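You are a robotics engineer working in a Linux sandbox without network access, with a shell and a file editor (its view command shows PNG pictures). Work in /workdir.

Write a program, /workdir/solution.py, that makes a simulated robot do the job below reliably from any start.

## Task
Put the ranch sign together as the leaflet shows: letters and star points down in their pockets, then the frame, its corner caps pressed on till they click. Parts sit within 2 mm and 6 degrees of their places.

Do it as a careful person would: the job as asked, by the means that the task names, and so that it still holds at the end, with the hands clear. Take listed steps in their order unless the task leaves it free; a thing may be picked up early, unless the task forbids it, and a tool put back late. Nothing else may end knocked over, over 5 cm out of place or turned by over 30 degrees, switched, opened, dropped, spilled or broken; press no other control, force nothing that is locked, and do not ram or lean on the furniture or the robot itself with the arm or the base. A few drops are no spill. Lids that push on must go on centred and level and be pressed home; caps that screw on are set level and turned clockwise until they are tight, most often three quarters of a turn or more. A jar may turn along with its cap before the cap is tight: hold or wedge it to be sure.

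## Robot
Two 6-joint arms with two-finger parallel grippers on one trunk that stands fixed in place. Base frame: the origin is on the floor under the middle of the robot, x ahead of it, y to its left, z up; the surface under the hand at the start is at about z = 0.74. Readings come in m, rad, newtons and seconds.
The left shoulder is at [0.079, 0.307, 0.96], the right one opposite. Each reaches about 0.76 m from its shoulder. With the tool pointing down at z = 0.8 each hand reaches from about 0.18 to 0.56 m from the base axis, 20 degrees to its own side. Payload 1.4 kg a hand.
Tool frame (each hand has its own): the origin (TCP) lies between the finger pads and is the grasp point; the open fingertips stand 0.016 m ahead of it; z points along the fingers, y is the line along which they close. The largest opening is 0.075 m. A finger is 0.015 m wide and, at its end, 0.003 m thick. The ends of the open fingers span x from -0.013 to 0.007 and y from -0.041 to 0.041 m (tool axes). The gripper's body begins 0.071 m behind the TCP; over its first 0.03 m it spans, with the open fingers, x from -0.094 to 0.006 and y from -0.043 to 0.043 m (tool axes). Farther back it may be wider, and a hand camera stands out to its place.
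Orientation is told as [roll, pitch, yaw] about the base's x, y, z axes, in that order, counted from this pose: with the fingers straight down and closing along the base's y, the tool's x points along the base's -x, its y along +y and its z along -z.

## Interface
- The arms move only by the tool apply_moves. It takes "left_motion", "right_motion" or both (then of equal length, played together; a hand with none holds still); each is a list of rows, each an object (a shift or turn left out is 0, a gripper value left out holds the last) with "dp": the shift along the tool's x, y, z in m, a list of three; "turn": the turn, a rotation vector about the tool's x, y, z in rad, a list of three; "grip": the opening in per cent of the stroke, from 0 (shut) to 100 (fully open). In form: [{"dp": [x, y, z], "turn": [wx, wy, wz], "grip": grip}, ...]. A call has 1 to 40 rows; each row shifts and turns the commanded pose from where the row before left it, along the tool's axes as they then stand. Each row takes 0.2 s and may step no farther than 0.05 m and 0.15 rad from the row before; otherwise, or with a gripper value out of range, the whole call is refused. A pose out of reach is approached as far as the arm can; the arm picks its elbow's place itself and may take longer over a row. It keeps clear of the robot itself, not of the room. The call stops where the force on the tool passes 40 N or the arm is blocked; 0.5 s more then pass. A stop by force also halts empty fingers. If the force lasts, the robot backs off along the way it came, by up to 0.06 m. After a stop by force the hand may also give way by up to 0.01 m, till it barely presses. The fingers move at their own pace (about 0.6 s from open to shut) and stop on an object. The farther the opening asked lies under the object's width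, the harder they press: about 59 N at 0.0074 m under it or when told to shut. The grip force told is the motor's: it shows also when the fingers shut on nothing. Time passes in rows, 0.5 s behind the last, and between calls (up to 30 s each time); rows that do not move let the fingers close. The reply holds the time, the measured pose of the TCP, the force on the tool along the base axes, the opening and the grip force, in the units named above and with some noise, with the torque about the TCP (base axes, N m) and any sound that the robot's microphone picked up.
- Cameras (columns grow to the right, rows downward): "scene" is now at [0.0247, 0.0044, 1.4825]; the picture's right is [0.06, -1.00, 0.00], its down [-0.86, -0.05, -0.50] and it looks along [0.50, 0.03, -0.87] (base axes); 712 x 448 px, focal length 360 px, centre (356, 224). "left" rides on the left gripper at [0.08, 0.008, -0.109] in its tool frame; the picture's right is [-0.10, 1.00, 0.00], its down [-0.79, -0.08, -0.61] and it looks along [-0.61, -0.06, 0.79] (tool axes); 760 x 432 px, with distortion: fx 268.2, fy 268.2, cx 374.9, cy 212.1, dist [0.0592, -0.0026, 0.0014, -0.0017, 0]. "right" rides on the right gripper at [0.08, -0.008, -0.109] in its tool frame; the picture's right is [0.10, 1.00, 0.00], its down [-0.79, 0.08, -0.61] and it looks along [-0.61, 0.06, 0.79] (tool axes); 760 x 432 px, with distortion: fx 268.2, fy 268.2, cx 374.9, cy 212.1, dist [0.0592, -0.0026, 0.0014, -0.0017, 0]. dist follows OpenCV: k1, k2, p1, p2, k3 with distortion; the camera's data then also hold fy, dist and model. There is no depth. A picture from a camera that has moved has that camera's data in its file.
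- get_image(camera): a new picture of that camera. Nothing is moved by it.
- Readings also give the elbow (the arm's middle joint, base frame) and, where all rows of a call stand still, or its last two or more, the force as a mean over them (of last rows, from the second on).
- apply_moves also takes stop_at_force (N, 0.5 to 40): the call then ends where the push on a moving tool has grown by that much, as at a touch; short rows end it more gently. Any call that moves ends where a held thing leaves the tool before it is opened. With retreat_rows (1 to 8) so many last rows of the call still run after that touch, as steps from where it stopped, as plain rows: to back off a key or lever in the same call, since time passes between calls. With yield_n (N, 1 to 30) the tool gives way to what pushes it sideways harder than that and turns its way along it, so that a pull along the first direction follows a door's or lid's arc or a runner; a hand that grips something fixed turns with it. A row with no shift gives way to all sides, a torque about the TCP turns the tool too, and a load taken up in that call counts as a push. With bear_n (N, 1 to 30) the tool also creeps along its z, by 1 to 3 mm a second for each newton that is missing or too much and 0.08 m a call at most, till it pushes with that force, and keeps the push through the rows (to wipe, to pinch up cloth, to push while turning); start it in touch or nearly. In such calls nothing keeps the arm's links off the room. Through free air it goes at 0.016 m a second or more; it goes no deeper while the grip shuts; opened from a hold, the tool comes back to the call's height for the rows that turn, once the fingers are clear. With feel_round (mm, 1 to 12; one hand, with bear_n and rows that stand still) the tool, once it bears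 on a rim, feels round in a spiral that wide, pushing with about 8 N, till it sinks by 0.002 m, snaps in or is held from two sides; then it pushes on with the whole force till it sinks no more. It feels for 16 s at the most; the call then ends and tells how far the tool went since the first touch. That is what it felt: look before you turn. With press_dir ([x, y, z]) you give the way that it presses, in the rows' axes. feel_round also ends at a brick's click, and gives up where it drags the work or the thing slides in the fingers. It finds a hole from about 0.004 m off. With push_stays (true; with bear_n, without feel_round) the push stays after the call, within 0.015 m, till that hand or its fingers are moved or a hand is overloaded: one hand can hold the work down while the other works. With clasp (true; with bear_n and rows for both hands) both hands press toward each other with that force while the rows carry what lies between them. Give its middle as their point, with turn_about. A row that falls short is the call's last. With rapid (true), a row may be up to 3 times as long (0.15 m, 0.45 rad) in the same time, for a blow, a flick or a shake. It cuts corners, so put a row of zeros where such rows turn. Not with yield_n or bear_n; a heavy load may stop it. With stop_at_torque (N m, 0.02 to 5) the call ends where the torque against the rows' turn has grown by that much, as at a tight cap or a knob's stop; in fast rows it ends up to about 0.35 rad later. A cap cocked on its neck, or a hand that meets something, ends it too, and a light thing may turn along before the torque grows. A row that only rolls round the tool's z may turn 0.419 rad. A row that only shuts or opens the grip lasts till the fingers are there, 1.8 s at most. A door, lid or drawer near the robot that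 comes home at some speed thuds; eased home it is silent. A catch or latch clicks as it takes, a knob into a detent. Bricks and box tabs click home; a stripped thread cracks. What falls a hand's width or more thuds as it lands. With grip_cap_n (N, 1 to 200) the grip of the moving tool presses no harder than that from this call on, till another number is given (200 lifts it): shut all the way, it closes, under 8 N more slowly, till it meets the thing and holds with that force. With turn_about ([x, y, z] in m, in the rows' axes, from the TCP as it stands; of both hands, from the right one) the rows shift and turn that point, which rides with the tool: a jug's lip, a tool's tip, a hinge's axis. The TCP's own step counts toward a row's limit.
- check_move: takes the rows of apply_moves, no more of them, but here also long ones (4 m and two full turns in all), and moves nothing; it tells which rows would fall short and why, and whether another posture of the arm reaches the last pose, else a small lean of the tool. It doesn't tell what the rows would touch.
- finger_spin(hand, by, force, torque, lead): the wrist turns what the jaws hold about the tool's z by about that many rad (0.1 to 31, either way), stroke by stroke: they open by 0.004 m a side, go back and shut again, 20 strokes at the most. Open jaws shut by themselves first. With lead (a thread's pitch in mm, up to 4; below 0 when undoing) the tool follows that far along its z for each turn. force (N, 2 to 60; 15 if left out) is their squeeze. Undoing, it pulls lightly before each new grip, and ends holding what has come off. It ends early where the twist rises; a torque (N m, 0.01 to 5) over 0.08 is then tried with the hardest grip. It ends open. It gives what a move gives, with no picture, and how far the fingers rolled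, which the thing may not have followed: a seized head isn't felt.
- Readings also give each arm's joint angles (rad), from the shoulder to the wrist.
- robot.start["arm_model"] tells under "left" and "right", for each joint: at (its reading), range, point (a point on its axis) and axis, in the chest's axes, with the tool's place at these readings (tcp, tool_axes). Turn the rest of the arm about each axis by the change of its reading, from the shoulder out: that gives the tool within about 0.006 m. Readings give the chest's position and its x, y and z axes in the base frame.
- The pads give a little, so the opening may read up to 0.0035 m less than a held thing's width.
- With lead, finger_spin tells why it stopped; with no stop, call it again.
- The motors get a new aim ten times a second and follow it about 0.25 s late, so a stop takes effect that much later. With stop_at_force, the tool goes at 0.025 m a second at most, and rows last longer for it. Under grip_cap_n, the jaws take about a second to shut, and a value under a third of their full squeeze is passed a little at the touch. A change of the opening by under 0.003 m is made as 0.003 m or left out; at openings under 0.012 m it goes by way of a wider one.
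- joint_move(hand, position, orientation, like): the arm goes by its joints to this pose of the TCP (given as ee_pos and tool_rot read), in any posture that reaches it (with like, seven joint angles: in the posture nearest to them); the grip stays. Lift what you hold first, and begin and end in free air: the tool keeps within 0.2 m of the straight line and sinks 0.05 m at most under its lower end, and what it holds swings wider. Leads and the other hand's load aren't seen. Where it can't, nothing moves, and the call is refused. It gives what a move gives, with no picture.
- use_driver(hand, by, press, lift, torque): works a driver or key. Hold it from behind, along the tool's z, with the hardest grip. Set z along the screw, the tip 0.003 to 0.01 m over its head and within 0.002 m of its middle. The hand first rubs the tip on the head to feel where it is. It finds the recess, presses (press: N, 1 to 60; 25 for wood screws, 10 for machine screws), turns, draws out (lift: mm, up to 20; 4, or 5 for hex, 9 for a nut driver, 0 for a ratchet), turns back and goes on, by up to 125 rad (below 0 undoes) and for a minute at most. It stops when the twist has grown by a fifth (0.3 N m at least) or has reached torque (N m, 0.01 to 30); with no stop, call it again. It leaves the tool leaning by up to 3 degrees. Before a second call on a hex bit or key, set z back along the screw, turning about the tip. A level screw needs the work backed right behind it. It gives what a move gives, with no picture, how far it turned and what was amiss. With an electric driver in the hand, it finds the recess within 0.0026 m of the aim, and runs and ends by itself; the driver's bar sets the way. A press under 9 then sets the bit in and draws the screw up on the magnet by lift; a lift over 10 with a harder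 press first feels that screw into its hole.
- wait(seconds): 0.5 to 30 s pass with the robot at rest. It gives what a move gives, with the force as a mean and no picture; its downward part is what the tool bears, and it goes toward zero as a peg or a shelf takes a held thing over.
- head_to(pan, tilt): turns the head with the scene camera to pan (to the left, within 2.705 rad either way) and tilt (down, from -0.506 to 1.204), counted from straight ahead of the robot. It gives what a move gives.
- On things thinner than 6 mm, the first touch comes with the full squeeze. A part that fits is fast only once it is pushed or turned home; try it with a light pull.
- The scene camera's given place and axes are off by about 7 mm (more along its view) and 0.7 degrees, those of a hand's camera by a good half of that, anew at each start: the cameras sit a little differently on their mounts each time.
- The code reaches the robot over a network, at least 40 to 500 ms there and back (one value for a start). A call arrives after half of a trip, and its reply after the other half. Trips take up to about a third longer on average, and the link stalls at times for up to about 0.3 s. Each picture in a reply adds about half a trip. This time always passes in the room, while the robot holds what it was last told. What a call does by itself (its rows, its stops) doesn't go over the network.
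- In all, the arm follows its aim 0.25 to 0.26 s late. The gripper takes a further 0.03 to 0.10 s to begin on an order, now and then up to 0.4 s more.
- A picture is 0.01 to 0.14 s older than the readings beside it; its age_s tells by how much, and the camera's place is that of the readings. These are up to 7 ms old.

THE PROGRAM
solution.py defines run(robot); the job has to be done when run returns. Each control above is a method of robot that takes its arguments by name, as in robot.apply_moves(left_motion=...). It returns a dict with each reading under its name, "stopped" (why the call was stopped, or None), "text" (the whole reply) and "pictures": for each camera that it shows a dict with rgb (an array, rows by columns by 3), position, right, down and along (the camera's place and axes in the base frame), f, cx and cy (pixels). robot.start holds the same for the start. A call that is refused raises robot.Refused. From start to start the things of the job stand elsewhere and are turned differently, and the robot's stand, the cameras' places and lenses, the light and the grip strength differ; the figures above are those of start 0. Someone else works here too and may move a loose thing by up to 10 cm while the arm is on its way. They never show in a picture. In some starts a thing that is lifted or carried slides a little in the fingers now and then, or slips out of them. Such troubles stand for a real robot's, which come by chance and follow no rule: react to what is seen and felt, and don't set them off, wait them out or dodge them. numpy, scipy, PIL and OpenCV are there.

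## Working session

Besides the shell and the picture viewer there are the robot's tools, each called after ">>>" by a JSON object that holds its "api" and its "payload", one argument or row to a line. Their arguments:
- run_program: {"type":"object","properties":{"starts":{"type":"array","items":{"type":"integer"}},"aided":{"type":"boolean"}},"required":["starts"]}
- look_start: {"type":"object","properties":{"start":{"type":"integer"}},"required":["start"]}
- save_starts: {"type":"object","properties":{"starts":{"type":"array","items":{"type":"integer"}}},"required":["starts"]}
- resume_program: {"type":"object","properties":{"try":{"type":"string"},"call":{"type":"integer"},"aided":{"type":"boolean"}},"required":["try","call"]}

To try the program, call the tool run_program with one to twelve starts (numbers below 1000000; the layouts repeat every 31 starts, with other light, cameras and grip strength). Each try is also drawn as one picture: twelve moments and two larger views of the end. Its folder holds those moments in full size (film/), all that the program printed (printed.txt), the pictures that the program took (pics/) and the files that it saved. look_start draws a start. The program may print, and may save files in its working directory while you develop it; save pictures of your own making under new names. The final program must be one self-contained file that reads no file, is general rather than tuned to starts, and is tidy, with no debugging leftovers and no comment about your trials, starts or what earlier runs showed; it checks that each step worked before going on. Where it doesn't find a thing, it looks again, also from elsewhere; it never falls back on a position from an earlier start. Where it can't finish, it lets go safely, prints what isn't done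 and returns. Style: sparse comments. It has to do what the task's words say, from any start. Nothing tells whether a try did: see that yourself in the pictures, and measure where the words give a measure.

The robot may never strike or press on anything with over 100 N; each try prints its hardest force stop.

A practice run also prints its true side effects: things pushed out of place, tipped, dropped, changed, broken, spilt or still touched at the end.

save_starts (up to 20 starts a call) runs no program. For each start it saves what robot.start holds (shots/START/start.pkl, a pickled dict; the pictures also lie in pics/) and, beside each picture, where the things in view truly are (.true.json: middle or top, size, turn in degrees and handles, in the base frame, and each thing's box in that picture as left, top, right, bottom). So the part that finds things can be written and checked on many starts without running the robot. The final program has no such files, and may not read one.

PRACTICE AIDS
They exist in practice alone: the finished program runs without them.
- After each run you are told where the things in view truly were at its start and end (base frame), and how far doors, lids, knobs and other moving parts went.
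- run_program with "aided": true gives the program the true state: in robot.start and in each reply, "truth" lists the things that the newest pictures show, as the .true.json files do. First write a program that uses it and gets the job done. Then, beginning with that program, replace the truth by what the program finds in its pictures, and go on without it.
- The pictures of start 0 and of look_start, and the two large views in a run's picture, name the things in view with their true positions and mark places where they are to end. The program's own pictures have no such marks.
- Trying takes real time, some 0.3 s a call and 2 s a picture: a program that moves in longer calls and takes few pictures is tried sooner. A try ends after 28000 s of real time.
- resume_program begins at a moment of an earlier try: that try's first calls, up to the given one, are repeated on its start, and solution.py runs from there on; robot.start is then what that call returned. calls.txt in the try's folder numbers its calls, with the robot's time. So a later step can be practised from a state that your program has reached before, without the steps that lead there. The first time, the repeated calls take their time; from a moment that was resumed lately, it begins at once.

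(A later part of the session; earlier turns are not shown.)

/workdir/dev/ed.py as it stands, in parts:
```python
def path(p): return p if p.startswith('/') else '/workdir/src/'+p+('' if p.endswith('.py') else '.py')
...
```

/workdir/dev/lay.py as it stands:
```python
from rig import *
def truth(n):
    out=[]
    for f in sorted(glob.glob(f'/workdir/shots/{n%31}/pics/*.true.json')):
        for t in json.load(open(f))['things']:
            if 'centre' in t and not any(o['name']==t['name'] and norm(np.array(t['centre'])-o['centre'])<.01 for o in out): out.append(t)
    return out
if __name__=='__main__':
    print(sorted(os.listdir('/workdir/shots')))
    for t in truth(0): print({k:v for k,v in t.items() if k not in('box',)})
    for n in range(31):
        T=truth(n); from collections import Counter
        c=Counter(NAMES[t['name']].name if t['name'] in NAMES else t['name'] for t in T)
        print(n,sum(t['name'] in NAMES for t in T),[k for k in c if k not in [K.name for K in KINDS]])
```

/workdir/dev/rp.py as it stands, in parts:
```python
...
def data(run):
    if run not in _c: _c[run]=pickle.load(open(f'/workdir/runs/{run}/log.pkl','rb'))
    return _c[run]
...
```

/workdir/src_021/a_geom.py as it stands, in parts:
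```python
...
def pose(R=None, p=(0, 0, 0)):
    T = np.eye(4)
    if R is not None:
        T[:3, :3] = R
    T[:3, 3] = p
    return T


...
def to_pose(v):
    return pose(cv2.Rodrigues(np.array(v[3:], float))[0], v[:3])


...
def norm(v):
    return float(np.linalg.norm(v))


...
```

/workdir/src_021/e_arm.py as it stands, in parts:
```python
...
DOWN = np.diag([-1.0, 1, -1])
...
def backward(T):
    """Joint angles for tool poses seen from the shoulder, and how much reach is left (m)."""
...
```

```bash
cd /workdir; cat src/e_arm.py
```

```text
# ---------------------------------------------------------------- arms

DOWN = np.diag([-1.0, 1, -1])
UPPER, FORE, BEND, WRIST = 0.264, np.hypot(0.245, 0.06), np.arctan2(0.06, 0.245), 0.074
GRIP = np.array([0.044, 0, 0.1663])
JOINT_LOW = np.array([-1.9, -1.5, 0.0, -1.53, -1.53, -2.05])
JOINT_HIGH = np.array([1.9, 2.05, 2.75, 1.53, 1.53, 2.05])
STROKE, CEILING = 0.075, 0.795


def tool(p, heading=0.0, lean=0.0, bank=0.0):
    return pose(rz(heading) @ rx(bank) @ ry(-lean) @ DOWN, p)


def forward(q):
    """The tool's pose seen from the shoulder, and gravity's torque on each joint."""
    a, s, e, w, v, r = q
    pitch = np.pi - s - e - w
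    elbow = UPPER * np.sin(s)
    wrist = elbow + FORE * np.sin(s + e - BEND)
    hub = np.array([0.02 + wrist + WRIST * np.sin(pitch), 0,
                    UPPER * np.cos(s) + FORE * np.cos(s + e - BEND) - WRIST * np.cos(pitch)])
    link = ry(-pitch)
    R = link @ rx(v) @ DOWN @ rz(r)
    arm = R @ (0.009, 0, 0.056)
    hand, twist = hub[0] - 0.02 + arm[0], np.array([-arm[1], arm[0], 0])
    load = 9.8 * np.array([0, 0.65 * elbow + 0.55 * (elbow + wrist) + 1.3 * hand,
                           0.55 * (wrist - elbow) + 1.3 * (hand - elbow), 1.3 * (hand - wrist),
                           1.3 * twist @ link[:, 0], 1.3 * twist @ R[:, 2]])
    return pose(rz(a) @ R, rz(a) @ (hub + R @ GRIP)), load


def backward(T):
    """Joint angles for tool poses seen from the shoulder, and how much reach is left (m)."""
    R = T[..., :3, :3]
    x, y, z = np.moveaxis(T[..., :3, 3] - R @ GRIP, -1, 0)
    a = np.arctan2(y, x)
    c, s = np.cos(a)[..., None], np.sin(a)[..., None]
    out, side = c * R[..., 0, :] + s * R[..., 1, :], c * R[..., 1, :] - s * R[..., 0, :]
    pitch = np.arctan2(out[..., 2], -R[..., 2, 2])
    x, z = np.hypot(x, y) - 0.02 - WRIST * np.sin(pitch), z + WRIST * np.cos(pitch)
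    fold = np.arccos(np.clip((x * x + z * z - UPPER ** 2 - FORE ** 2) / (2 * UPPER * FORE), -1, 1))
    lift = np.arctan2(x, z) - np.arctan2(FORE * np.sin(fold), UPPER + FORE * np.cos(fold))
    q = [a, lift, fold + BEND, np.pi - pitch - lift - fold - BEND, np.arcsin(side[..., 2].clip(-1, 1)),
         np.arctan2(side[..., 0], side[..., 1])]
    return np.stack(q, -1), UPPER + FORE - np.hypot(x, z)


class Trouble(Exception):
    """A step that went wrong."""


class Link:
    """The robot and its newest readings."""

    def __init__(self, robot):
        self.robot, self.now, self.clicked = robot, robot.start, False

    def call(self, name, **args):
        try:
            self.now = getattr(self.robot, name)(**args)
        except self.robot.Refused as refusal:
            raise Trouble(refusal) from None
        self.clicked |= any(word in str(self.now.get("heard")) for word in ("snap", "click"))
        return self.now

    def picture(self, camera):
        return View(self.robot.get_image(camera=camera)["pictures"][camera])


class Body:
    """Where an arm truly is, given its joint readings: a Kalman filter fed by the hand's camera.

    The state holds joint offsets, joint flex, the shoulder's place, the lens's place on the hand,
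    a remainder that holds only near the present posture, and the place of the part to be taken.
    """

    FLEX = np.array([0, 0.0005, 0.001, 0.008, 0.008, 0.008])
    REST = spread(0.7, 0.7, 0.7, 0.2, 0.2, 0.2)
    NOISE = spread(0.12, 0.12, 0.12, 0.04, 0.04, 0.04)

    def __init__(self, sign):
        self.shoulder, self.lens = np.array([0.06, 0.3 * sign, 0.96]), lens_place(sign)
        self.z = np.r_[np.zeros(6), self.FLEX, np.zeros(18)]
        self.P = np.diag(np.r_[np.full(6, 0.03), 0.7 * self.FLEX + 1e-6, 0.012, 0.012, 0.001,
                               spread(2.3, 2.3, 4.5, 0.25, 0.25, 0.25), self.REST, np.ones(3)] ** 2)
        self.q, self.spot = np.zeros(6), np.eye(4)

    def hand(self, q, z=None):
        z = self.z if z is None else z
        T = forward(q + z[:6] + z[6:12] * forward(q)[1])[0]
        T[:3, 3] += self.shoulder + z[12:15]
        return T @ to_pose(z[21:27])

    def mount(self, z=None):
        return self.lens @ to_pose((self.z if z is None else z)[15:21])

    def camera(self, z=None):
        return self.hand(self.q, z) @ self.mount(z)

    def mark(self, T, sigma):
        self.spot, self.z[27:], self.P[27:], self.P[:, 27:] = T, 0, 0, 0
        self.P[27:, 27:] = np.diag(sigma[[0, 1, 5]] ** 2)

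    def marked(self, z=None):
        x, y, yaw = (self.z if z is None else z)[27:]
        return self.spot @ flat(x, y, 0, yaw)

    def rough(self, T):
        """Readings and spare reach for any number of true tool poses."""
        q, slack = backward(shift(*-(self.shoulder + self.z[12:15])) @ T @ inv(to_pose(self.z[21:27])))
        return q - self.z[:6], slack

    def readings(self, T):
        q = aim = self.rough(T)[0]
        for _ in range(2):
            q = aim - self.z[6:12] * forward(q)[1]
        return q

    def arrive(self, q):
        keep = np.exp(-norm(q - self.q) / 0.8)
        fade = np.r_[np.ones(21), np.full(6, keep), np.ones(3)]
        self.q, self.z, self.P = q, self.z * fade, self.P * np.outer(fade, fade)
        self.P[21:27, 21:27] += np.diag((1 - keep ** 2) * self.REST ** 2 + self.NOISE ** 2)

    def slopes(self, seen):
        """How the pose that seen(state) gives changes with the state."""
        back = inv(seen(self.z))
        return np.array([to_vec(back @ seen(self.z + d)) for d in 1e-5 * np.eye(len(self.z))]).T / 1e-5

    def doubt(self, seen):
        J = self.slopes(seen)
        return J @ self.P @ J.T

    def learn(self, seen, found, noise):
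        before = self.z
        for _ in range(3):
            J = self.slopes(seen)
            gain = self.P @ J.T @ np.linalg.inv(J @ self.P @ J.T + noise)
            miss = to_vec(inv(seen(self.z)) @ found)
            self.z = before + gain @ (miss + J @ (self.z - before))
            if norm(miss) < 0.01:
                break
        self.P = self.P - gain @ J @ self.P
        self.P = (self.P + self.P.T) / 2


class Arm:
    """Moves one arm between true poses. The motors' aim leads each joint by its friction and its load."""

    FRICTION = np.array([4.3, 3, 1.5, 3, 5.5, 5.5]) * 0.001
    DRAG = np.array([0, 1.42, 1.35, 4.7, 0, 0]) * 0.001
    SAG = np.array([0, -0.2, -0.55, -1.2, 0, 0]) * 0.001
    STIFFNESS = np.array([80.0, 80, 80, 10, 10, 10])

    def __init__(self, link, side):
        self.link, self.side, self.sign = link, side, 1 if side == "left" else -1
        self.body, self.held, self.grasp, self.taken = Body(self.sign), None, None, None
        self.take_readings()
        self.rest()

    def rest(self):
        self.aim = self.goal = self.body.q
        self.told, self.play, self.load, self.trim = forward(self.aim)[0], np.zeros(6), np.zeros(6), (0, 0)

    def reading(self, name):
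        return self.link.now[self.side + "_" + name]

    def take_readings(self):
        R = Rotation.from_euler("xyz", self.reading("tool_rot")).as_matrix() @ DOWN
        self.body.arrive(backward(pose(R, self.reading("ee_pos") - self.body.shoulder))[0])
        self.width = self.reading("gripper_width")

    @property
    def at(self):
        return self.body.hand(self.body.q)

    def picture(self):
        view = self.link.picture(self.side)
        self.body.arrive(backward(shift(*-self.body.shoulder) @ view.told @ inv(self.body.lens))[0])
        return view

    def send(self, aims, opening=None, **options):
        """Plays joint aims, a row each."""
        rows = []
        for aim in aims:
            A, B = self.told, forward(aim)[0]
            step = to_vec(inv(A) @ B)
            n = int(max(norm(step[:3]) / 0.049, norm(step[3:]) / 0.148)) + 1
            for k in range(1, n + 1):
                step = to_vec(inv(self.told) @ between(A, B, k / n)).round(4)
                rows.append({"dp": step[:3].tolist(), "turn": step[3:].tolist()})
                self.told = self.told @ to_pose(step)
            self.aim = aim
        if opening is not None:
            rows[0]["grip"] = float(np.clip(100 * opening / STROKE, 0, 100))
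        for k in range(0, len(rows), 40):
            stopped = self.link.call("apply_moves", **{self.side + "_motion": rows[k:k + 40]}, **options)["stopped"]
            self.take_readings()
            if stopped:
                self.rest()
                raise Trouble(stopped)

    def follow(self, path, loads=None, opening=None, trim=(0, 0), **options):
        """Goes through these joint readings, with these torques to spare for what the hand pushes on."""
        aims = []
        for q, load in zip(path, np.zeros((len(path), 6)) if loads is None else loads):
            self.play, self.goal, self.load = np.clip(self.play + (q - self.goal) / 0.001, -1, 1), q, load
            weight = forward(q)[1]
            friction = self.FRICTION + self.DRAG * np.abs(weight - load) + trim[1]
            aims.append(q + trim[0] + self.SAG * weight + self.play * friction + load / self.STIFFNESS)
        self.trim = trim
        self.send(aims + aims[-1:], opening, **options)
        keep_rest(self, len(path))  #DEV

    def line(self, A, B, pace):
        """Readings along a straight line, slowing toward its end."""
        w = to_vec(inv(A) @ B)
        n = int(np.ceil(max(norm(w[:3]) / pace, norm(w[3:]) / 0.13, 1e-6)))
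        parts = list(np.arange(1, n + 1) / n)
        if norm(w[:3]) > 0.008:
            parts[-1:] = [1 - 0.35 / n, 1]
        return [self.body.readings(between(A, B, s)) for s in parts]

    def go(self, T, pace=0.015, **options):
        self.follow(self.line(self.at, T, pace), **options)

    def settle(self, T):
        """Comes down to T once more, allowing for where the joints came to rest; load and friction share the blame."""
        half, self.goal = (self.goal - self.body.q) / 2, self.body.q
        path = [self.body.readings(shift(z=z) @ T) for z in (0.006, 0.007, 0.004, 0.0015, 0)]
        self.follow(path, trim=(self.trim[0] + half, self.trim[1] + half * self.play))

    def land(self, T, point):
        """Brings this point of the tool to where it is at the pose T, and tells how far off it stays."""
        for k in range(4):
            miss = apply(self.at, point) - apply(T, point)
            note('miss', (miss * 1e3).round(1), end=' ')  #DEV
            if k == 3 or norm(miss) < 0.0024 + 0.0005 * k:
                return norm(miss)
            if miss[2] > 0.005:
                above = shift(z=miss[2] + 0.004) @ T
                self.go(above)
                self.settle(above)
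                self.go(T, trim=self.trim)
            else:
                self.settle(T)

    def work(self, steps, **options):
        """Plays steps of (rows, the tool's pose, a force to push with, the point of the tool that pushes)."""
        path, loads, last, before = [], [], self.body.hand(self.goal), self.load
        for rows, T, force, point in steps:
            q = self.body.readings(T)
            moves = np.array([apply(self.body.hand(q + d), point) for d in 1e-5 * np.eye(6)])
            load = (moves - apply(self.body.hand(q), point)) @ force / 1e-5
            for s in np.arange(1, rows + 1) / rows:
                path.append(self.body.readings(between(last, T, s)))
                loads.append(before + s * (load - before))
            last, before = T, load
        self.follow(path, loads, **options)

    def jump(self, T):
        """Goes by the robot's own joint move, which also sets its commanded pose anew."""
        aim = self.body.readings(T)
        told = forward(aim)[0]
        self.link.call("joint_move", hand=self.side, position=(told[:3, 3] + self.body.shoulder).tolist(),
                       orientation=Rotation.from_matrix(told[:3, :3] @ DOWN).as_euler("xyz").tolist())
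        self.take_readings()
        self.rest()
        self.aim, self.goal, self.told = aim, aim, told

    def grip(self, opening, force=200):
        self.send([self.aim], opening, grip_cap_n=force)

    def travel(self, T, blocks, opening=None):
        """Rises, swings over by the joints and round what stands tall, and comes down at T."""
        body, here = self.body, self.at
        points = HAND_POINTS + HAND_OPENS * max(self.width, opening or 0)
        if self.held:
            points = np.vstack([points, apply(self.grasp, self.held.shape.V)])

        def lifted(A):
            return shift(z=max(0.0, CEILING - apply(A, points)[:, 2].min())) @ A

        def swing(stops):
            poses = [stops[0]]
            for A, B in zip(stops, stops[1:]):
                a, b = body.readings(A), body.readings(B)
                n = int(np.ceil(max(norm(A[:3, 3] - B[:3, 3]) / 0.04, np.abs(b - a).max() / 0.12,
                                    norm(to_vec(inv(A) @ B)[3:]) / 0.13, 1)))
                poses += [lifted(body.hand(a + (b - a) * s)) for s in np.arange(1, n + 1) / n]
            X = np.array([apply(A, points) for A in poses])
            gaps = np.min([block.gap(X).min(1) for block in blocks if block.top > CEILING], 0)
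            steps = np.arange(len(poses))
            wanted = np.minimum(np.minimum(gaps[0] + 0.004 * steps, gaps[-1] + 0.004 * steps[::-1]), 0.025)
            return 1000 * max((wanted - gaps).max() - 0.002, 0), poses

        start, end, rng = lifted(here), lifted(T), np.random.default_rng(0)
        tight, poses = swing([start, end])
        a, b = body.readings(start), body.readings(end)
        for k in range(80):
            if not tight and (k == 0 or k > 20):
                break
            via = body.hand(a + (b - a) * np.repeat(rng.random(2), 3))
            via = lifted(shift(*rng.uniform((-0.15, -0.1, 0), (0.08, 0.1, 0.06))) @ via)
            if np.isfinite(strain(self, via)):
                tight, poses = min((tight, poses), swing([start, via, end]), key=lambda way: 3 * way[0] + len(way[1]))
        if k: note('(via', k, round(tight, 1), ')', end=' ')  #DEV
        path = self.line(here, start, 0.025) if start[2, 3] > here[2, 3] + MM else []
        path += [body.readings(A) for A in poses[1:-1] + [between(poses[-2], end, 0.65), end]]
        if end[2, 3] > T[2, 3] + MM:
            path += self.line(end, T, 0.02)
        self.follow(path, None, opening)
        off = to_vec(inv(T) @ self.at)
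        if norm(off[:3]) > 0.008 or norm(off[3:]) > 0.03:
            note('(resync', mmdeg(inv(T) @ self.at), ')')  #DEV
            self.jump(T)
```

```bash
cd /workdir/dev; python q3.py 021_start62 left 353 364; echo; python q3.py 021_start69 right 260 272;  python q3.py 021_start69 right 282 290; python - <<'E'
from rp import data
for run,ks in (('021_start62',range(354,363)),('021_start69',range(262,270))):
    L=data(run)['log']
    for k in ks:
        l=L[k-1]; r=l['reply']
        s='left' if '62' in run else 'right'
        if l['name']!='get_image': print(k,l['name'],r[s+'_ee_pos'],r[s+'_tool_rot'],r[s+'_contact_force'],r[s+'_wrist_torque'],r['stopped'] and 'STOP')
E
```

```text
354 apply 27 pos [0.663 0.037 0.81 ] q [-0.37  1.34  0.5   0.57 -0.21  0.22] dq [ -3.   7.  19. -20. -10.   6.] dp [-3. -3. -9.] max [0.78 1.34 1.74 0.93 0.22 0.23] 0.004 
356 apply 5 pos [0.67  0.033 0.766] q [-0.37  1.44  0.47  0.47 -0.21  0.22] dq [-5.  2.  7. -4. -6. -4.] dp [-3. -3. -4.] max [0.38 1.44 0.5  0.53 0.22 0.21] 0.004 
358 apply 6 pos [0.671 0.033 0.775] q [-0.37  1.43  0.46  0.49 -0.21  0.22] dq [ -1.  -6.  25. -15.  -8.   5.] dp [-2. -1. -4.] max [0.37 1.42 0.49 0.51 0.22 0.22] 0.004 
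359 apply 2 pos [0.672 0.032 0.795] q [-0.37  1.4   0.45  0.53 -0.21  0.22] dq [ -1. -12.  15. -13.  -5.   5.] dp [ 1. -2.  4.] max [0.38 1.39 0.46 0.52 0.22 0.22] 0.003 
360 apply 6 pos [0.666 0.035 0.766] q [-0.37  1.46  0.42  0.53 -0.21  0.22] dq [ -4. -27.  56. -29.  -2.   2.] dp [-3. -2. -0.] max [0.38 1.43 0.48 0.52 0.22 0.22] 0.003 ['stops so far: 1, the hardest at 40 N', 'stopped in row 5 (left hand): the force on the tool passed its limit at 40 N (the readings are from after the stop); the commanded pose is now the measured one']
361 apply 31 pos [0.255 0.505 1.091] q [ 0.85 -0.39  1.82  0.97 -0.08  0.08] dq [ 18. -10.  24. -11. -12.  -1.] dp [-3.  1. -5.] max [0.86 1.39 1.84 0.96 0.22 0.22] 0.002 ['stops so far: 1, the hardest at 40 N']
364 apply 22 pos [0.586 0.066 0.835] q [-0.41  0.88  1.23  0.37 -0.01 -0.03] dq [ -7.  13. -12. -15.   5.   3.] dp [ 3. -5. -1.] max [0.76 0.89 1.77 0.92 0.07 0.07] 0.061 ['stops so far: 1, the hardest at 40 N']

260 apply 18 pos [ 0.677 -0.205  0.81 ] q [0.15 1.11 0.93 0.39 0.   0.04] dq [  4.  14.  20. -16.  -7.   3.] dp [ -5.   1. -14.] max [0.33 1.12 1.76 0.86 0.03 0.04] 0.028 
262 apply 9 pos [ 0.721 -0.203  0.809] q [ 0.08  1.31  0.61  0.42  0.34 -0.31] dq [ -4.   4. -16.   0.   2. -10.] dp [ 3. -2.  4.] max [0.15 1.32 0.91 0.46 0.34 0.32] 0.007 
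263 joint 0 pos [ 0.725 -0.202  0.821] q [ 0.08  1.3   0.58  0.43  0.34 -0.31] dq [ 0. -8.  2. -5. -2. -5.] dp [ 2. -0.  5.] max   
265 apply 5 pos [ 0.731 -0.206  0.778] q [ 0.08  1.4   0.57  0.34  0.34 -0.31] dq [ -6.  30. -50.  22.   4.  -9.] dp [ 2. -4. -3.] max [0.07 1.43 0.56 0.4  0.35 0.32] 0.005 
267 apply 7 pos [ 0.715 -0.208  0.756] q [ 0.07  1.43  0.56  0.4   0.37 -0.33] dq [  -1.   64. -130.   38.  -15.   -4.] dp [11. -3.  3.] max [0.07 1.49 0.43 0.44 0.35 0.33] 0.002 ['stops so far: 1, the hardest at 40 N', 'stopped in row 7 (right hand): the force on the tool passed its limit at 40 N (the readings are from after the stop); the commanded pose is now the measured one']
268 apply 21 pos [ 0.33  -0.404  1.102] q [-0.39 -0.44  1.86  0.89  0.05 -0.  ] dq [ 44. -12.  65. -31. -49.  37.] dp [  0.   7. -17.] max [0.35 1.4  1.92 0.86 0.35 0.33] 0.002 ['stops so far: 1, the hardest at 40 N']
269 joint 0 pos [ 0.339 -0.402  1.107] q [-0.37 -0.4   1.81  0.91  0.03  0.  ] dq [ 4.  6. 23. 11. -6.  2.] dp [ -3.   2. -12.] max   ['stops so far: 1, the hardest at 40 N']
272 apply 18 pos [ 0.676 -0.206  0.807] q [ 0.15  1.11  0.94  0.39 -0.    0.04] dq [  4.  14.  15. -15.  -5.   1.] dp [ -3.   1. -12.] max [0.32 1.12 1.73 0.86 0.03 0.04] 0.028 ['stops so far: 1, the hardest at 40 N']
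282 apply 9 pos [ 0.722 -0.204  0.815] q [ 0.08  1.29  0.63  0.4   0.34 -0.32] dq [ -4.  24. -37.  15.   9.  -3.] dp [ 2. -1. -3.] max [0.15 1.31 0.94 0.45 0.35 0.32] 0.007 ['stops so far: 1, the hardest at 40 N']
283 joint 0 pos [ 0.726 -0.203  0.827] q [ 0.08  1.29  0.58  0.43  0.34 -0.32] dq [ 0.  6. -5.  2.  2.  1.] dp [-0.  0. -2.] max   ['stops so far: 1, the hardest at 40 N']
285 apply 6 pos [ 0.732 -0.205  0.781] q [ 0.08  1.4   0.56  0.34  0.33 -0.31] dq [ -6.  30. -35.  11.  -1.   3.] dp [ 1. -4. -7.] max [0.08 1.43 0.59 0.4  0.33 0.31] 0.005 ['stops so far: 1, the hardest at 40 N']
287 apply 6 pos [ 0.729 -0.205  0.775] q [ 0.07  1.41  0.54  0.36  0.38 -0.33] dq [  -1.   84. -123.   74.  -22.    0.] dp [ -2.  -4. -18.] max [0.07 1.5  0.42 0.44 0.36 0.33] 0.001 ['stops so far: 2, the hardest at 40 N', 'stopped in row 6 (right hand): the force on the tool passed its limit at 40 N (the readings are from after the stop); the commanded pose is now the measured one']
288 apply 21 pos [ 0.329 -0.4    1.105] q [-0.39 -0.44  1.85  0.9   0.05 -0.  ] dq [  84.   72.  -30.   42. -112.   57.] dp [  7.   6. -14.] max [0.3  1.47 1.82 0.94 0.35 0.33] -0.001 ['stops so far: 2, the hardest at 40 N']
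289 joint 0 pos [ 0.339 -0.403  1.11 ] q [-0.37 -0.4   1.8   0.91  0.03  0.  ] dq [ 6.  5. 31. 10. -5.  2.] dp [ -4.   3. -15.] max   ['stops so far: 2, the hardest at 40 N']
354 apply_moves [0.6631, 0.0369, 0.8097] [-0.005, -0.761, -0.672] [-4.2, 1.4, 0.4] [0.03, 0.01, 0.05] None
356 apply_moves [0.6696, 0.033, 0.766] [-0.002, -0.779, -0.675] [3.3, -0.8, 0.4] [0.01, 0.03, 0.0] None
358 apply_moves [0.6714, 0.0328, 0.7749] [0.002, -0.787, -0.679] [1.7, -1.2, 0.2] [-0.01, 0.0, 0.05] None
359 apply_moves [0.6715, 0.0322, 0.7948] [0.004, -0.791, -0.681] [-5.4, 1.5, -0.8] [-0.07, -0.05, -0.03] None
360 apply_moves [0.6663, 0.0348, 0.7655] [-0.012, -0.756, -0.669] [5.1, -1.1, 2.2] [0.1, 0.0, 0.01] STOP
361 apply_moves [0.2551, 0.5055, 1.0911] [-0.007, -0.743, 0.74] [0.0, 0.1, 1.4] [0.04, -0.03, -0.05] None
362 head_to [0.2551, 0.5055, 1.091] [-0.007, -0.743, 0.74] [0.3, 0.7, 1.0] [0.02, -0.03, -0.03] None
262 apply_moves [0.7213, -0.2028, 0.8087] [0.002, -0.862, 0.536] [-8.9, -1.1, -0.4] [0.02, -0.05, -0.07] None
263 joint_move [0.7246, -0.2021, 0.8209] [-0.009, -0.876, 0.544] [-1.5, 1.6, -0.2] [0.02, -0.04, 0.01] None
265 apply_moves [0.7311, -0.2057, 0.7775] [-0.026, -0.889, 0.555] [-8.2, 0.2, 1.7] [0.03, -0.02, -0.03] None
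267 apply_moves [0.7154, -0.2077, 0.7556] [0.04, -0.825, 0.527] [7.9, 0.0, -0.8] [-0.05, 0.06, -0.01] STOP
268 apply_moves [0.3301, -0.4035, 1.1018] [0.042, -0.834, -0.387] [1.5, 0.3, 1.7] [-0.03, -0.01, 0.03] None
269 joint_move [0.3387, -0.402, 1.1066] [0.033, -0.826, -0.374] [0.3, -0.9, 2.4] [-0.02, -0.04, 0.04] None
```

```bash
cd /workdir/dev; cat > q8.py <<'E'
from common import *
from rp import data
import glob,os
rows=[]
for run in [os.path.basename(p) for p in sorted(glob.glob('../runs/021_*'))]:
  L=data(run)['log']
  for side in ('left','right'):
    sh=np.array([0.06,0.3*(1 if side=='left' else -1),0.96]); T=None
    def meas(q): return pose(Rotation.from_euler('xyz',q[side+'_tool_rot']).as_matrix()@DOWN,np.array(q[side+'_ee_pos'])-sh)
    for k,l in enumerate(L):
        A=l['args']; r=l['reply']
        if l['name']=='joint_move' and A['hand']==side:
            T=pose(Rotation.from_euler('xyz',A['orientation']).as_matrix()@DOWN,np.array(A['position'])-sh); continue
        elif l['name']=='apply_moves' and side+'_motion' in A:
            for row in A[side+'_motion']: T=T@to_pose(np.r_[row['dp'],row['turn']])
        else: continue
        M=meas(r)
        if r['stopped']: T=M; continue
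        q,s=backward(T)
        rows.append((s,(q-backward(M)[0])[2],norm((T-M)[:3,3]),norm(r[side+'_contact_force'])))
R=np.array(rows)
for a,b in zip([-1,.002,.004,.006,.008,.011,.015,.02,.03,.05],[.002,.004,.006,.008,.011,.015,.02,.03,.05,1]):
    m=(R[:,0]>=a)&(R[:,0]<b)
    if m.sum(): print(a,b,m.sum(),'elbow dev',np.percentile(R[m,1]*1e3,[5,50,95]).round(0),'F',np.percentile(R[m,3],[50,95,100]).round(0))
E
python q8.py; cat p1.py
```

```text
-1 0.002 3 elbow dev [-146.  -51.   -2.] F [4. 6. 6.]
0.002 0.004 18 elbow dev [-20.   2.  29.] F [2. 7. 8.]
0.004 0.006 13 elbow dev [-41. -18.  37.] F [4. 6. 8.]
0.006 0.008 13 elbow dev [-51.  -8.  20.] F [3. 8. 9.]
0.008 0.011 28 elbow dev [-38.  -1.  21.] F [2. 4. 6.]
0.011 0.015 46 elbow dev [-22.   1.  46.] F [3. 5. 7.]
0.015 0.02 48 elbow dev [-18.   0.  44.] F [ 3.  6. 12.]
0.02 0.03 127 elbow dev [-22.  -2.  25.] F [ 2.  5. 11.]
0.03 0.05 305 elbow dev [-19.  -0.  31.] F [ 2.  6. 13.]
0.05 1 1336 elbow dev [-14.   4.  21.] F [ 2.  6. 27.]
from lay import *
from collections import Counter
class FakeArm:
    def __init__(s,side): s.side=side; s.sign=1 if side=='left' else -1; s.body=Body(s.sign)
S=pickle.load(open(sys.argv[1],'rb')); done=set(); arms=[FakeArm('left'),FakeArm('right')]
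for k,p in S.items():
    n=int(k.split('start')[1])%31
    if n in done or (len(sys.argv)>2 and n not in eval(sys.argv[2])): continue
    done.add(n); s=Survey(View(p)); b=s.bench; b.parts=[q for q in s.loose_parts() if q.score>.7]; b.others=s.obstacles(b.parts); o=[]; t0=time.time(); moves=0
    for kinds in (LETTER_KINDS,[STAR],[SHORT],[LONG],[CAP]):
        last=None
        for it in range(25):
            parts=sorted(b.loose(kinds),key=lambda p:(p is not last,KINDS.index(p.kind),norm((p.T-b.board)[:2,3])))
            if not parts: break
            for part in parts:
                P=Planner(b,arms,part,Counter()); m=P.best()
                if m: break
            if m:
                moves+=1; w=(' '+part.kind.name[:2]+':')*(part is not last)+'%s%d'%(m.arm.side[0].upper(),round(m.grasp.lean/DEG))+('(%.0f)'%P.total if P.total>6 and part is not last else '')
                if m.place is not None and getattr(m.entries[0],'bank',0): w+='b%d'%round(m.entries[0].bank/DEG)
                part.T=m.end; part.place=m.place; last=part; o.append(w); continue
            for part in parts:
                d=best_drag(b,arms,part)
                if d: break
            r=min(norm(part.T[:2,3]-a.body.shoulder[:2]) for a in arms)
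            if d:
                o.append(' ~%s r%.3f %s%d/%.0f'%(part.kind.name[:2],r,d.arm.side[0],tilt_of(d.start@pose(DOWN))/DEG,1e3*d.arm.body.rough(d.start)[1])); part.T=d.stroke@part.T; last=None
            else:
                o.append(' NONE %s r%.3f'%(part.kind.name,r)); part.place=b.open_places(part.kind)[0]; part.T=b.goal(part.kind,part.place)
    print(n,moves,'%.0fs'%(time.time()-t0),''.join(o))
```

```bash
cd /workdir/dev; grep -h -A3 "FAIL" ../runs/021_start{62,64,74,81}/out.txt | grep -v "^look\|^--\|TROUBLE\|^$" | cut -c1-420 | head -70
```

```text
  try 0 #149 b0.64/1012 d1.3 h0.52|0.50 [-0.4 -0.2 -0.9 0. -1.9 0.9] end [ 0.5 -2.5 4. -0.7 0. 0.2] FAIL
  try 0 #153 b0.66/1073 d2.4 h0.57|0.56 [-0.3 -0.1 -1.2 -0.1 -2.1 0.8] end [ 1.1 -2.5 3.5 -0.7 -0.4 0.4] FAIL
  try 0 #157 b0.64/1044 d1.9 h0.55|0.55 [-0.2 -0.1 -1.2 -0.1 -2. 0.8] end [ 1. -2.1 3.7 -0.6 -0.4 0.4] FAIL
#160 b0.81/947 d0.9 h0.51|0.51 [-0.4 -0.2 -1.1 -0.1 -1.9 0.7] down [ 0. 0.3 0.1 -0. 0.4 -0. ]
  try 1 #378 b0.71/1374 d2.5 h0.60|0.70 [-3.2 -0.5 -1. 0.2 1.2 -0.4] (2.9 0.7 1.0) (-1.1 0.6 -4.0) (-1.0 0.2 -6.2) (-1.5 -0.1 -7.5) (-1.7 -1.7 -9.3) (0.8 0.2 -4.4) (1.2 0.8 -2.4) FAIL
  try 0 #388 b0.58/1066 d1.9 h0.58|0.80 [-8.7 -0.1 7.9 0.2 -1.6 -0.3] (1.2 1.2 3.2) (5.2 1.2 1.6) (-4.1 -0.3 0.7) (-2.6 -0.1 -5.4) HEARD snap (-5.8 -0.7 -8.8) (-4.1 -0.2 -6.4) HOME
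  LEFT True TRUTH z0.783 tilt 0
951 cap right lean 0 to 1 #399 b0.78/1133 d1.1 p0.96/52 [-0.6 -0.3 0. ] #401 p0.80/48 [ 0. 0. -0.] miss [ 1. -1.2 0.7] w-0.4 w-1.0 
  try 0 #113 b0.75/1137 d1.5 h0.56|0.57 [ 0.3 -0.2 -2.1 0.2 -1.2 -0.3] end [ 0.9 0.5 4.1 0.3 -0.2 0.1] FAIL
  try 0 #117 b0.76/1166 d0.9 h0.56|0.57 [ 0.2 -0.2 -1.8 0.3 -1.1 -0.2] end [ 1.1 2.9 3.5 0.8 -0.1 0.2] FAIL
  try 0 #121 b0.75/1157 d0.9 h0.59|0.56 [ 0.3 -0.1 -2. 0.3 -1. -0.6] end [ 1.3 1.2 4. 0.4 -0.2 0.2] FAIL
#124 b0.66/1137 d1.5 h0.60|0.61 [ 0.3 -0.1 -2. 0.3 -0.7 -1.1] down [ 1.6 0.5 -0.4 -0.1 -0.2 -0. ]
  try 0 #136 b0.76/1352 d1.1 h0.71 [ 0. 0.2 -0. 0.2 -1.7 -0.8] end [-1. 0.9 2.6 0.3 0.3 0.5] FAIL
  try 0 #140 b0.78/1317 d0.6 h0.67 [-0. 0.1 0.1 0.4 -1.8 -0.6] end [-1.1 0.8 2.8 0.4 0.4 0.3] FAIL
  try 0 #144 b0.76/1315 d0.4 h0.69 [-0.1 0.1 0.2 0.4 -1.8 -0.6] end [-1.4 0.3 3. 0.2 0.4 0.1] FAIL
#147 b0.79/758 d1.2 h0.59|0.58 [-0.2 0.2 0.4 0.1 -1.8 -0.5] down [ 0.4 0.5 -0.6 -0.3 -0.3 -0.2]
  try 0 #188 b0.59/961 d1.8 h0.37|0.36 [-2.4 -0. 2.3 0.3 -1.5 -0.5] end [-0.3 5.6 4.9 0.9 -0. 0.3] FAIL
  try 0 #192 b0.59/963 d2.0 h0.36|0.38 [-2.4 -0.1 2.2 0.2 -1.4 -0.5] end [-0.6 2.3 1.2 0.1 -0.2 0.2] HOME
#196 b0.71/1196 d0.6 s0.66/142 rise 0.5   LEFT True TRUTH z0.764 tilt 0
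#198 b0.74/1264 d2.0 s0.77/128 rise 0.6 s0.72/169 rise 0.9 s0.95/192 rise 0.8 s0.60/146 rise 1.0 s0.82/135 rise 0.5 inspected star point 5 5
  try 0 #288 b0.62/1217 d0.5 h0.64|0.65 [-1.5 -0. 0.5 -0.1 -0.6 -0.1] (-7.8 0.4 -1.1) (-5.0 0.4 -2.0) (-6.1 3.2 -1.8) (-3.1 2.7 -2.0) (-6.7 -1.7 -2.3) (-3.8 -1.7 -2.1) (-3.2 0.7 1.2) FAIL
  try 0 #298 b0.63/1237 d1.7 h0.64|0.53 [-1.7 -0. 0.1 -0.1 0.8 -0.1] (-6.2 1.0 -1.4) (-4.4 0.6 -2.1) (-6.3 3.5 -2.2) (-4.3 3.1 -2.0) (-6.7 -1.4 -2.2) (-3.8 -1.4 -2.2) (-3.5 1.5 1.3) FAIL
  try 0 #308 b0.63/1230 d1.1 h0.69 [-1.9 -0. -0.2 -0. 2.2 0. ] (-6.3 0.8 -1.5) (-4.0 0.5 -2.1) (-5.8 3.1 -2.1) (-4.1 2.9 -2.0) (-6.8 -1.1 -2.1) (-0.5 0.3 -2.5) (-0.7 4.7 1.9) FAIL
#317 b0.69/952 d1.8 h0.83 [-2.4 -0. 0.1 0.1 4.4 0. ] down [ 4.9 0. -0.8 -0.1 -0.3 -0.1]
  try 0 (via 21 0 ) #142 b0.61/719 d1.1 h0.64|0.62 [-2.2 0. 3.1 -0.5 0.2 -1.1] end [ 0.5 4.3 4. 0.9 -1. 0.4] FAIL
  try 0 #146 b0.61/720 d2.1 h0.59|0.54 [-2.6 0. 3.8 -0.7 -0. -1.3] end [-0.4 4.1 3.3 1.1 -0.3 0.2] FAIL
  try 0 #150 b0.64/753 d1.0 h0.52|0.49 [-2.5 0.1 3.6 -0.6 0.1 -1. ] end [ 0.3 3.2 3.5 1.1 -0.4 0.2] FAIL
#153 b0.75/869 d2.8 h0.42|0.49 [-2.6 -0.1 3.9 -0.8 -0.8 -0.6] down [ 0.7 0.1 0.2 0.1 -0.1 -0.1]
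```

```bash
cd /workdir/dev; cat q7.py; cat devblock.py | head -80; for a in "021_start62 146 158" "021_start64 110 122" "021_start74 133 145" "021_start81 140 151"; do echo $a; python q7.py $a; done
```

```text
from rp import *
run,a,b=sys.argv[1],int(sys.argv[2]),int(sys.argv[3]); name=sys.argv[4] if len(sys.argv)>4 else 'star point'
L=data(run)['log']
for k in range(a-1,b):
    l=L[k]; r=l['reply']; side='left' if 'left_motion' in l['args'] else 'right'
    if 'truth' not in r or side+'_ee_pos' not in r: print(k+1,l['name']); continue
    p=np.array(r[side+'_ee_pos']); T=[t for t in r['truth'] if t['name']==name]
    t=min(T,key=lambda t:norm(t['centre']-p)) if T else {}
    print(k+1,l['name'],len(l['args'].get(side+'_motion',[])),p,np.round(r[side+'_tool_rot'],2),r[side+'_gripper_width'],r[side+'_contact_force'],{k:v for k,v in t.items() if k in('centre','tilt','turn')},r.get('heard') or '')


# ================================================================ DEV ONLY
import os, sys, pickle, time, traceback
np.set_printoptions(suppress=True, precision=3, linewidth=200)
_OUT, _LOG, _SIGHTS, _STATE = None, [], [], {}
def note(*a, **k):
    print(*[str(x).replace('  ', ' ').replace('  ', ' ') if isinstance(x, np.ndarray) else x for x in a], **k, file=_OUT, flush=True)
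def mmdeg(T): return (to_vec(T) / spread(1, 1, 1, 1, 1, 1)).round(1)
def mishap():
    e = sys.exc_info()[1]
    return (str(e)[:110],) if isinstance(e, Trouble) else (traceback.format_exc(),)
_RESTS = []
def keep_rest(a, n): _RESTS.append((a.side, n, a.goal.copy(), a.play.copy(), a.load.copy(), np.array([np.zeros(6) + t for t in a.trim]), a.body.q.copy(), bool(a.held), len(_LOG)))
def dev_stages(S): return [S[k] for k in _CFG.get('stages', range(5))]
def keep_sight(s):
    b, a = s.bench, s.arm
    _SIGHTS.append(dict(n=len(_LOG), side=a.side, z=a.body.z.copy(), P=a.body.P.copy(), q=a.body.q.copy(), spot=a.body.spot, width=a.width,
                        grasp=a.grasp, taken=a.taken, held=b.parts.index(a.held) if a.held in b.parts else None, board=b.board,
                        parts=[((KINDS + TUMBLED).index(p.kind), p.T, p.place) for p in b.parts], by=sys._getframe(2).f_code.co_name))
    note('#%d' % len(_LOG), end=' ')
_NAMES = {'wooden %s letter' % k.name.lower(): k for k in LETTER_KINDS}
_NAMES.update({'star point': STAR, 'short frame rail': SHORT, 'long frame rail': LONG, 'corner cap': CAP})
def truth_of(part, goal):
    T = [t for t in _LOG[-1]['reply'].get('truth', []) if _NAMES.get(t['name']) is part.kind.whole]
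    if not T: return ''
    t = min(T, key=lambda t: norm(t['centre'] - goal[:3, 3]))
    return 'TRUTH z%.3f tilt %s' % (t['centre'][2], t['tilt']) if norm(t['centre'] - goal[:3, 3]) < .04 else ''
class Logged:
    def __init__(s, robot): s.robot, s.start, s.Refused = robot, robot.start, robot.Refused
    def __getattr__(s, name):
        def f(**k):
            r = getattr(s.robot, name)(**k); c = dict(r)
            if c.get('pictures'): c['pictures'] = {n: {a: b for a, b in p.items() if a != 'rgb'} for n, p in c['pictures'].items()}
            _LOG.append(dict(name=name, args=k, reply=c))
            if r.get('stopped'): note('STOP', r['stopped'][:150])
            if r.get('heard'): note('HEARD', r['heard'], end=' ')
            return r
        return f
_run = run
def run(robot):
    global _OUT
    _OUT, t0 = open('out.txt', 'w'), time.time()
    _modes()
    try: _run(Logged(robot))
    except Exception: traceback.print_exc(file=_OUT); print('CRASH')
    finally:
        note('\nreal', round(time.time() - t0), 'cpu', round(time.process_time()), 'clock', max(l['reply'].get('clock', 0) for l in _LOG))
        pickle.dump(dict(log=_LOG, sights=_SIGHTS, rests=_RESTS), open('log.pkl', 'wb'))
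def _modes():
    if _CFG.get('until'):
        advance = Job.advance
        def limited(job, kinds):
            if job.link.now['clock'] > _CFG['until']: raise KeyError('time is up')
            advance(job, kinds)
        Job.advance = limited
    if _CFG.get('far') or _CFG.get('only'):
        ignored, loose, look = [], Bench.loose, Job.look
        def far_look(job):
            first = job.bench is None
            look(job)
            if first and _CFG.get('only'):
                for p in job.bench.parts:
                    if min(norm(p.T[:2, 3] - xy) for xy in _CFG['only']) > .03: ignored.append(Part(p.kind, p.T))
                    else: p.doubted = True
            elif first:
                ignored.extend(Part(p.kind, p.T) for p in job.bench.parts if p.score < .68 or
                               min(norm((p.T[:3, 3] - a.body.shoulder)[:2]) for a in job.arms) < .63 or Planner(job.bench, job.arms, p, job.sour).best())
        Job.look = far_look
        Bench.loose = lambda b, kinds=KINDS: [p for p in loose(b, kinds) if kinds is KINDS or not any(alike(p, q) for q in ignored)]
        Bench.lacking = lambda b, kinds: [p.kind for p in b.loose(kinds)]
    if _CFG.get('drop'):
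        fit_in, left = Job.fit_in, list(_CFG['drop'])
        def dropping(job, move):
            arm, part = move.arm, move.part
            todo = [d for d in left if d[0] == part.kind.name[:3]]
            if not todo: return fit_in(job, move)
            left.remove(todo[0])
            _, how, height = todo[0]
            if how == 'place':
021_start62 146 158
146 apply_moves 1 [ 0.3222 -0.1542  0.7643] [ 0.03 -0.37 -2.29] 0.02 [-2.9, 4.1, 0.1] {'centre': [0.334, -0.142, 0.752], 'tilt': 0} 
147 apply_moves 1 [ 0.322  -0.1555  0.7645] [ 0.04 -0.38 -2.3 ] 0.0194 [0.6, -0.4, 1.0] {'centre': [0.334, -0.143, 0.752], 'tilt': 0} 
148 apply_moves 25 [0.4877 0.1116 0.7977] [ 0.04 -0.19 -0.32] 0.0194 [-1.3, -0.7, -0.1] {'centre': [0.487, 0.12, 0.791], 'tilt': 11} 
149 get_image
150 apply_moves 35 [0.4925 0.1085 0.7794] [-0.03 -0.38 -0.28] 0.0194 [-0.2, 0.1, 0.5] {'centre': [0.492, 0.117, 0.769], 'tilt': 0} 
151 apply_moves 4 [0.4927 0.1084 0.7989] [-0.04 -0.38 -0.28] 0.0194 [0.3, -1.0, 0.0] {'centre': [0.492, 0.116, 0.788], 'tilt': 0} 
152 apply_moves 3 [0.4866 0.11   0.795 ] [ 0.04 -0.16 -0.3 ] 0.0194 [-6.0, 2.6, 0.2] {'centre': [0.486, 0.12, 0.788], 'tilt': 13} 
153 get_image
154 apply_moves 35 [0.4924 0.1074 0.779 ] [-0.02 -0.38 -0.28] 0.0194 [0.0, -0.1, -0.5] {'centre': [0.492, 0.116, 0.769], 'tilt': 1} 
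155 apply_moves 4 [0.4925 0.1073 0.799 ] [-0.02 -0.37 -0.28] 0.0194 [2.9, -1.4, -1.2] {'centre': [0.492, 0.116, 0.788], 'tilt': 1} 
156 apply_moves 3 [0.4854 0.1102 0.7946] [ 0.04 -0.16 -0.3 ] 0.0194 [-2.7, 1.4, -0.2] {'centre': [0.485, 0.121, 0.788], 'tilt': 13} 
157 get_image
158 apply_moves 35 [0.4921 0.1073 0.779 ] [-0.03 -0.38 -0.28] 0.0194 [-0.7, -0.3, 1.0] {'centre': [0.492, 0.116, 0.769], 'tilt': 0} 
021_start64 110 122
110 apply_moves 1 [ 0.2805 -0.1575  0.7638] [-0.06 -0.19 -2.99] 0.0199 [0.8, -2.6, -0.4] {'centre': [0.272, -0.166, 0.752], 'tilt': 0} 
111 apply_moves 1 [ 0.2804 -0.1574  0.7636] [-0.06 -0.19 -2.99] 0.0193 [-1.5, 3.0, 1.1] {'centre': [0.272, -0.166, 0.752], 'tilt': 0} 
112 apply_moves 26 [0.4731 0.0317 0.7937] [-0.1  -0.33 -0.89] 0.0193 [2.3, -1.2, 0.4] {'centre': [0.473, 0.021, 0.791], 'tilt': 12} 
113 get_image
114 apply_moves 35 [0.4728 0.0328 0.7766] [-0.02 -0.12 -0.91] 0.0193 [2.8, -2.5, 1.5] {'centre': [0.473, 0.025, 0.769], 'tilt': 1} 
115 apply_moves 4 [0.4732 0.032  0.7934] [-0.02 -0.12 -0.91] 0.0193 [0.0, 0.9, -0.8] {'centre': [0.472, 0.024, 0.786], 'tilt': 0} 
116 apply_moves 3 [0.4754 0.0301 0.792 ] [-0.09 -0.31 -0.89] 0.0193 [2.7, -1.8, -0.9] {'centre': [0.474, 0.02, 0.788], 'tilt': 11} 
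117 get_image
118 apply_moves 35 [0.4736 0.0307 0.7762] [-0.02 -0.12 -0.91] 0.0193 [-1.7, 0.1, -0.8] {'centre': [0.473, 0.023, 0.77], 'tilt': 0} 
119 apply_moves 4 [0.4735 0.0301 0.7942] [-0.02 -0.13 -0.91] 0.0193 [0.5, -0.2, -1.7] {'centre': [0.473, 0.023, 0.787], 'tilt': 0} 
120 apply_moves 3 [0.4737 0.0313 0.7923] [-0.09 -0.31 -0.88] 0.0193 [2.4, -1.7, -0.4] {'centre': [0.473, 0.021, 0.789], 'tilt': 11} 
121 get_image
122 apply_moves 35 [0.4729 0.0319 0.7766] [-0.02 -0.12 -0.91] 0.0193 [2.3, -1.3, 1.0] {'centre': [0.473, 0.024, 0.769], 'tilt': 0} 
021_start74 133 145
133 apply_moves 1 [ 0.397  -0.0492  0.7777] [ 0.   -0.17  1.11] 0.0199 [0.0, 0.7, 0.4] {'centre': [0.4, -0.05, 0.77], 'tilt': 0} 
134 apply_moves 1 [ 0.3968 -0.049   0.7777] [ 0.01 -0.17  1.11] 0.0193 [-1.0, 2.2, 0.1] {'centre': [0.399, -0.05, 0.77], 'tilt': 0} 
135 apply_moves 17 [0.3873 0.0334 0.7945] [-0.07  0.02  0.33] 0.0193 [-0.8, 0.4, 1.2] {'centre': [0.384, 0.031, 0.788], 'tilt': 12} 
136 get_image
137 apply_moves 35 [0.3919 0.0332 0.7754] [-0.02 -0.15  0.33] 0.0193 [0.4, -0.9, 1.8] {'centre': [0.39, 0.033, 0.768], 'tilt': 2} 
138 apply_moves 4 [0.3923 0.032  0.7956] [-0.02 -0.15  0.33] 0.0193 [0.5, -0.5, -1.6] {'centre': [0.39, 0.031, 0.788], 'tilt': 2} 
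139 apply_moves 3 [0.3907 0.0319 0.7948] [-0.08  0.04  0.32] 0.0193 [-0.4, -0.5, -0.8] {'centre': [0.388, 0.03, 0.788], 'tilt': 13} 
140 get_image
141 apply_moves 35 [0.3921 0.0331 0.7758] [-0.01 -0.15  0.33] 0.0193 [1.2, -1.1, 1.1] {'centre': [0.39, 0.033, 0.768], 'tilt': 2} 
142 apply_moves 4 [0.3937 0.0324 0.796 ] [-0.02 -0.15  0.33] 0.0193 [-0.2, 0.3, -0.9] {'centre': [0.392, 0.032, 0.788], 'tilt': 2} 
143 apply_moves 3 [0.3898 0.033  0.7939] [-0.07  0.04  0.33] 0.0193 [-0.9, 1.0, 0.7] {'centre': [0.387, 0.03, 0.787], 'tilt': 13} 
144 get_image
145 apply_moves 35 [0.3925 0.0333 0.7761] [-0.01 -0.15  0.32] 0.0193 [1.7, -0.5, 0.6] {'centre': [0.391, 0.033, 0.769], 'tilt': 2} 
021_start81 140 151
140 apply_moves 1 [ 0.6528 -0.4844  0.7581] [ 0.01 -0.58 -0.18] 0.0195 [1.3, -1.3, 1.8] {'centre': [0.665, -0.485, 0.752], 'tilt': 0} 
141 apply_moves 23 [0.522  0.0172 0.7889] [ 0.09 -0.78  0.91] 0.0195 [0.6, -0.7, 0.7] {'centre': [0.527, 0.032, 0.785], 'tilt': 12} 
142 get_image
143 apply_moves 35 [0.5194 0.0143 0.7761] [ 0.01 -0.61  0.96] 0.0195 [3.3, 2.2, 0.2] {'centre': [0.524, 0.029, 0.768], 'tilt': 2} 
144 apply_moves 4 [0.5193 0.0146 0.7909] [ 0.01 -0.6   0.96] 0.0195 [-0.5, 0.5, -1.4] {'centre': [0.524, 0.029, 0.783], 'tilt': 2} 
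145 apply_moves 3 [0.5214 0.0124 0.7919] [ 0.1  -0.79  0.88] 0.0195 [2.4, 2.0, -0.5] {'centre': [0.525, 0.029, 0.788], 'tilt': 12} 
146 get_image
147 apply_moves 35 [0.5195 0.0126 0.7762] [ 0.02 -0.61  0.94] 0.0195 [1.3, 0.1, -0.5] {'centre': [0.524, 0.027, 0.769], 'tilt': 2} 
148 apply_moves 4 [0.5183 0.0137 0.7923] [ 0.02 -0.61  0.94] 0.0195 [-0.1, -0.4, -2.6] {'centre': [0.523, 0.028, 0.784], 'tilt': 2} 
149 apply_moves 3 [0.5214 0.0109 0.7938] [ 0.11 -0.79  0.88] 0.0195 [0.0, 0.4, -0.6] {'centre': [0.525, 0.028, 0.79], 'tilt': 13} 
150 get_image
151 apply_moves 35 [0.52   0.0118 0.7764] [ 0.02 -0.61  0.94] 0.0195 [2.1, 2.1, -0.6] {'centre': [0.524, 0.027, 0.769], 'tilt': 2} 
```

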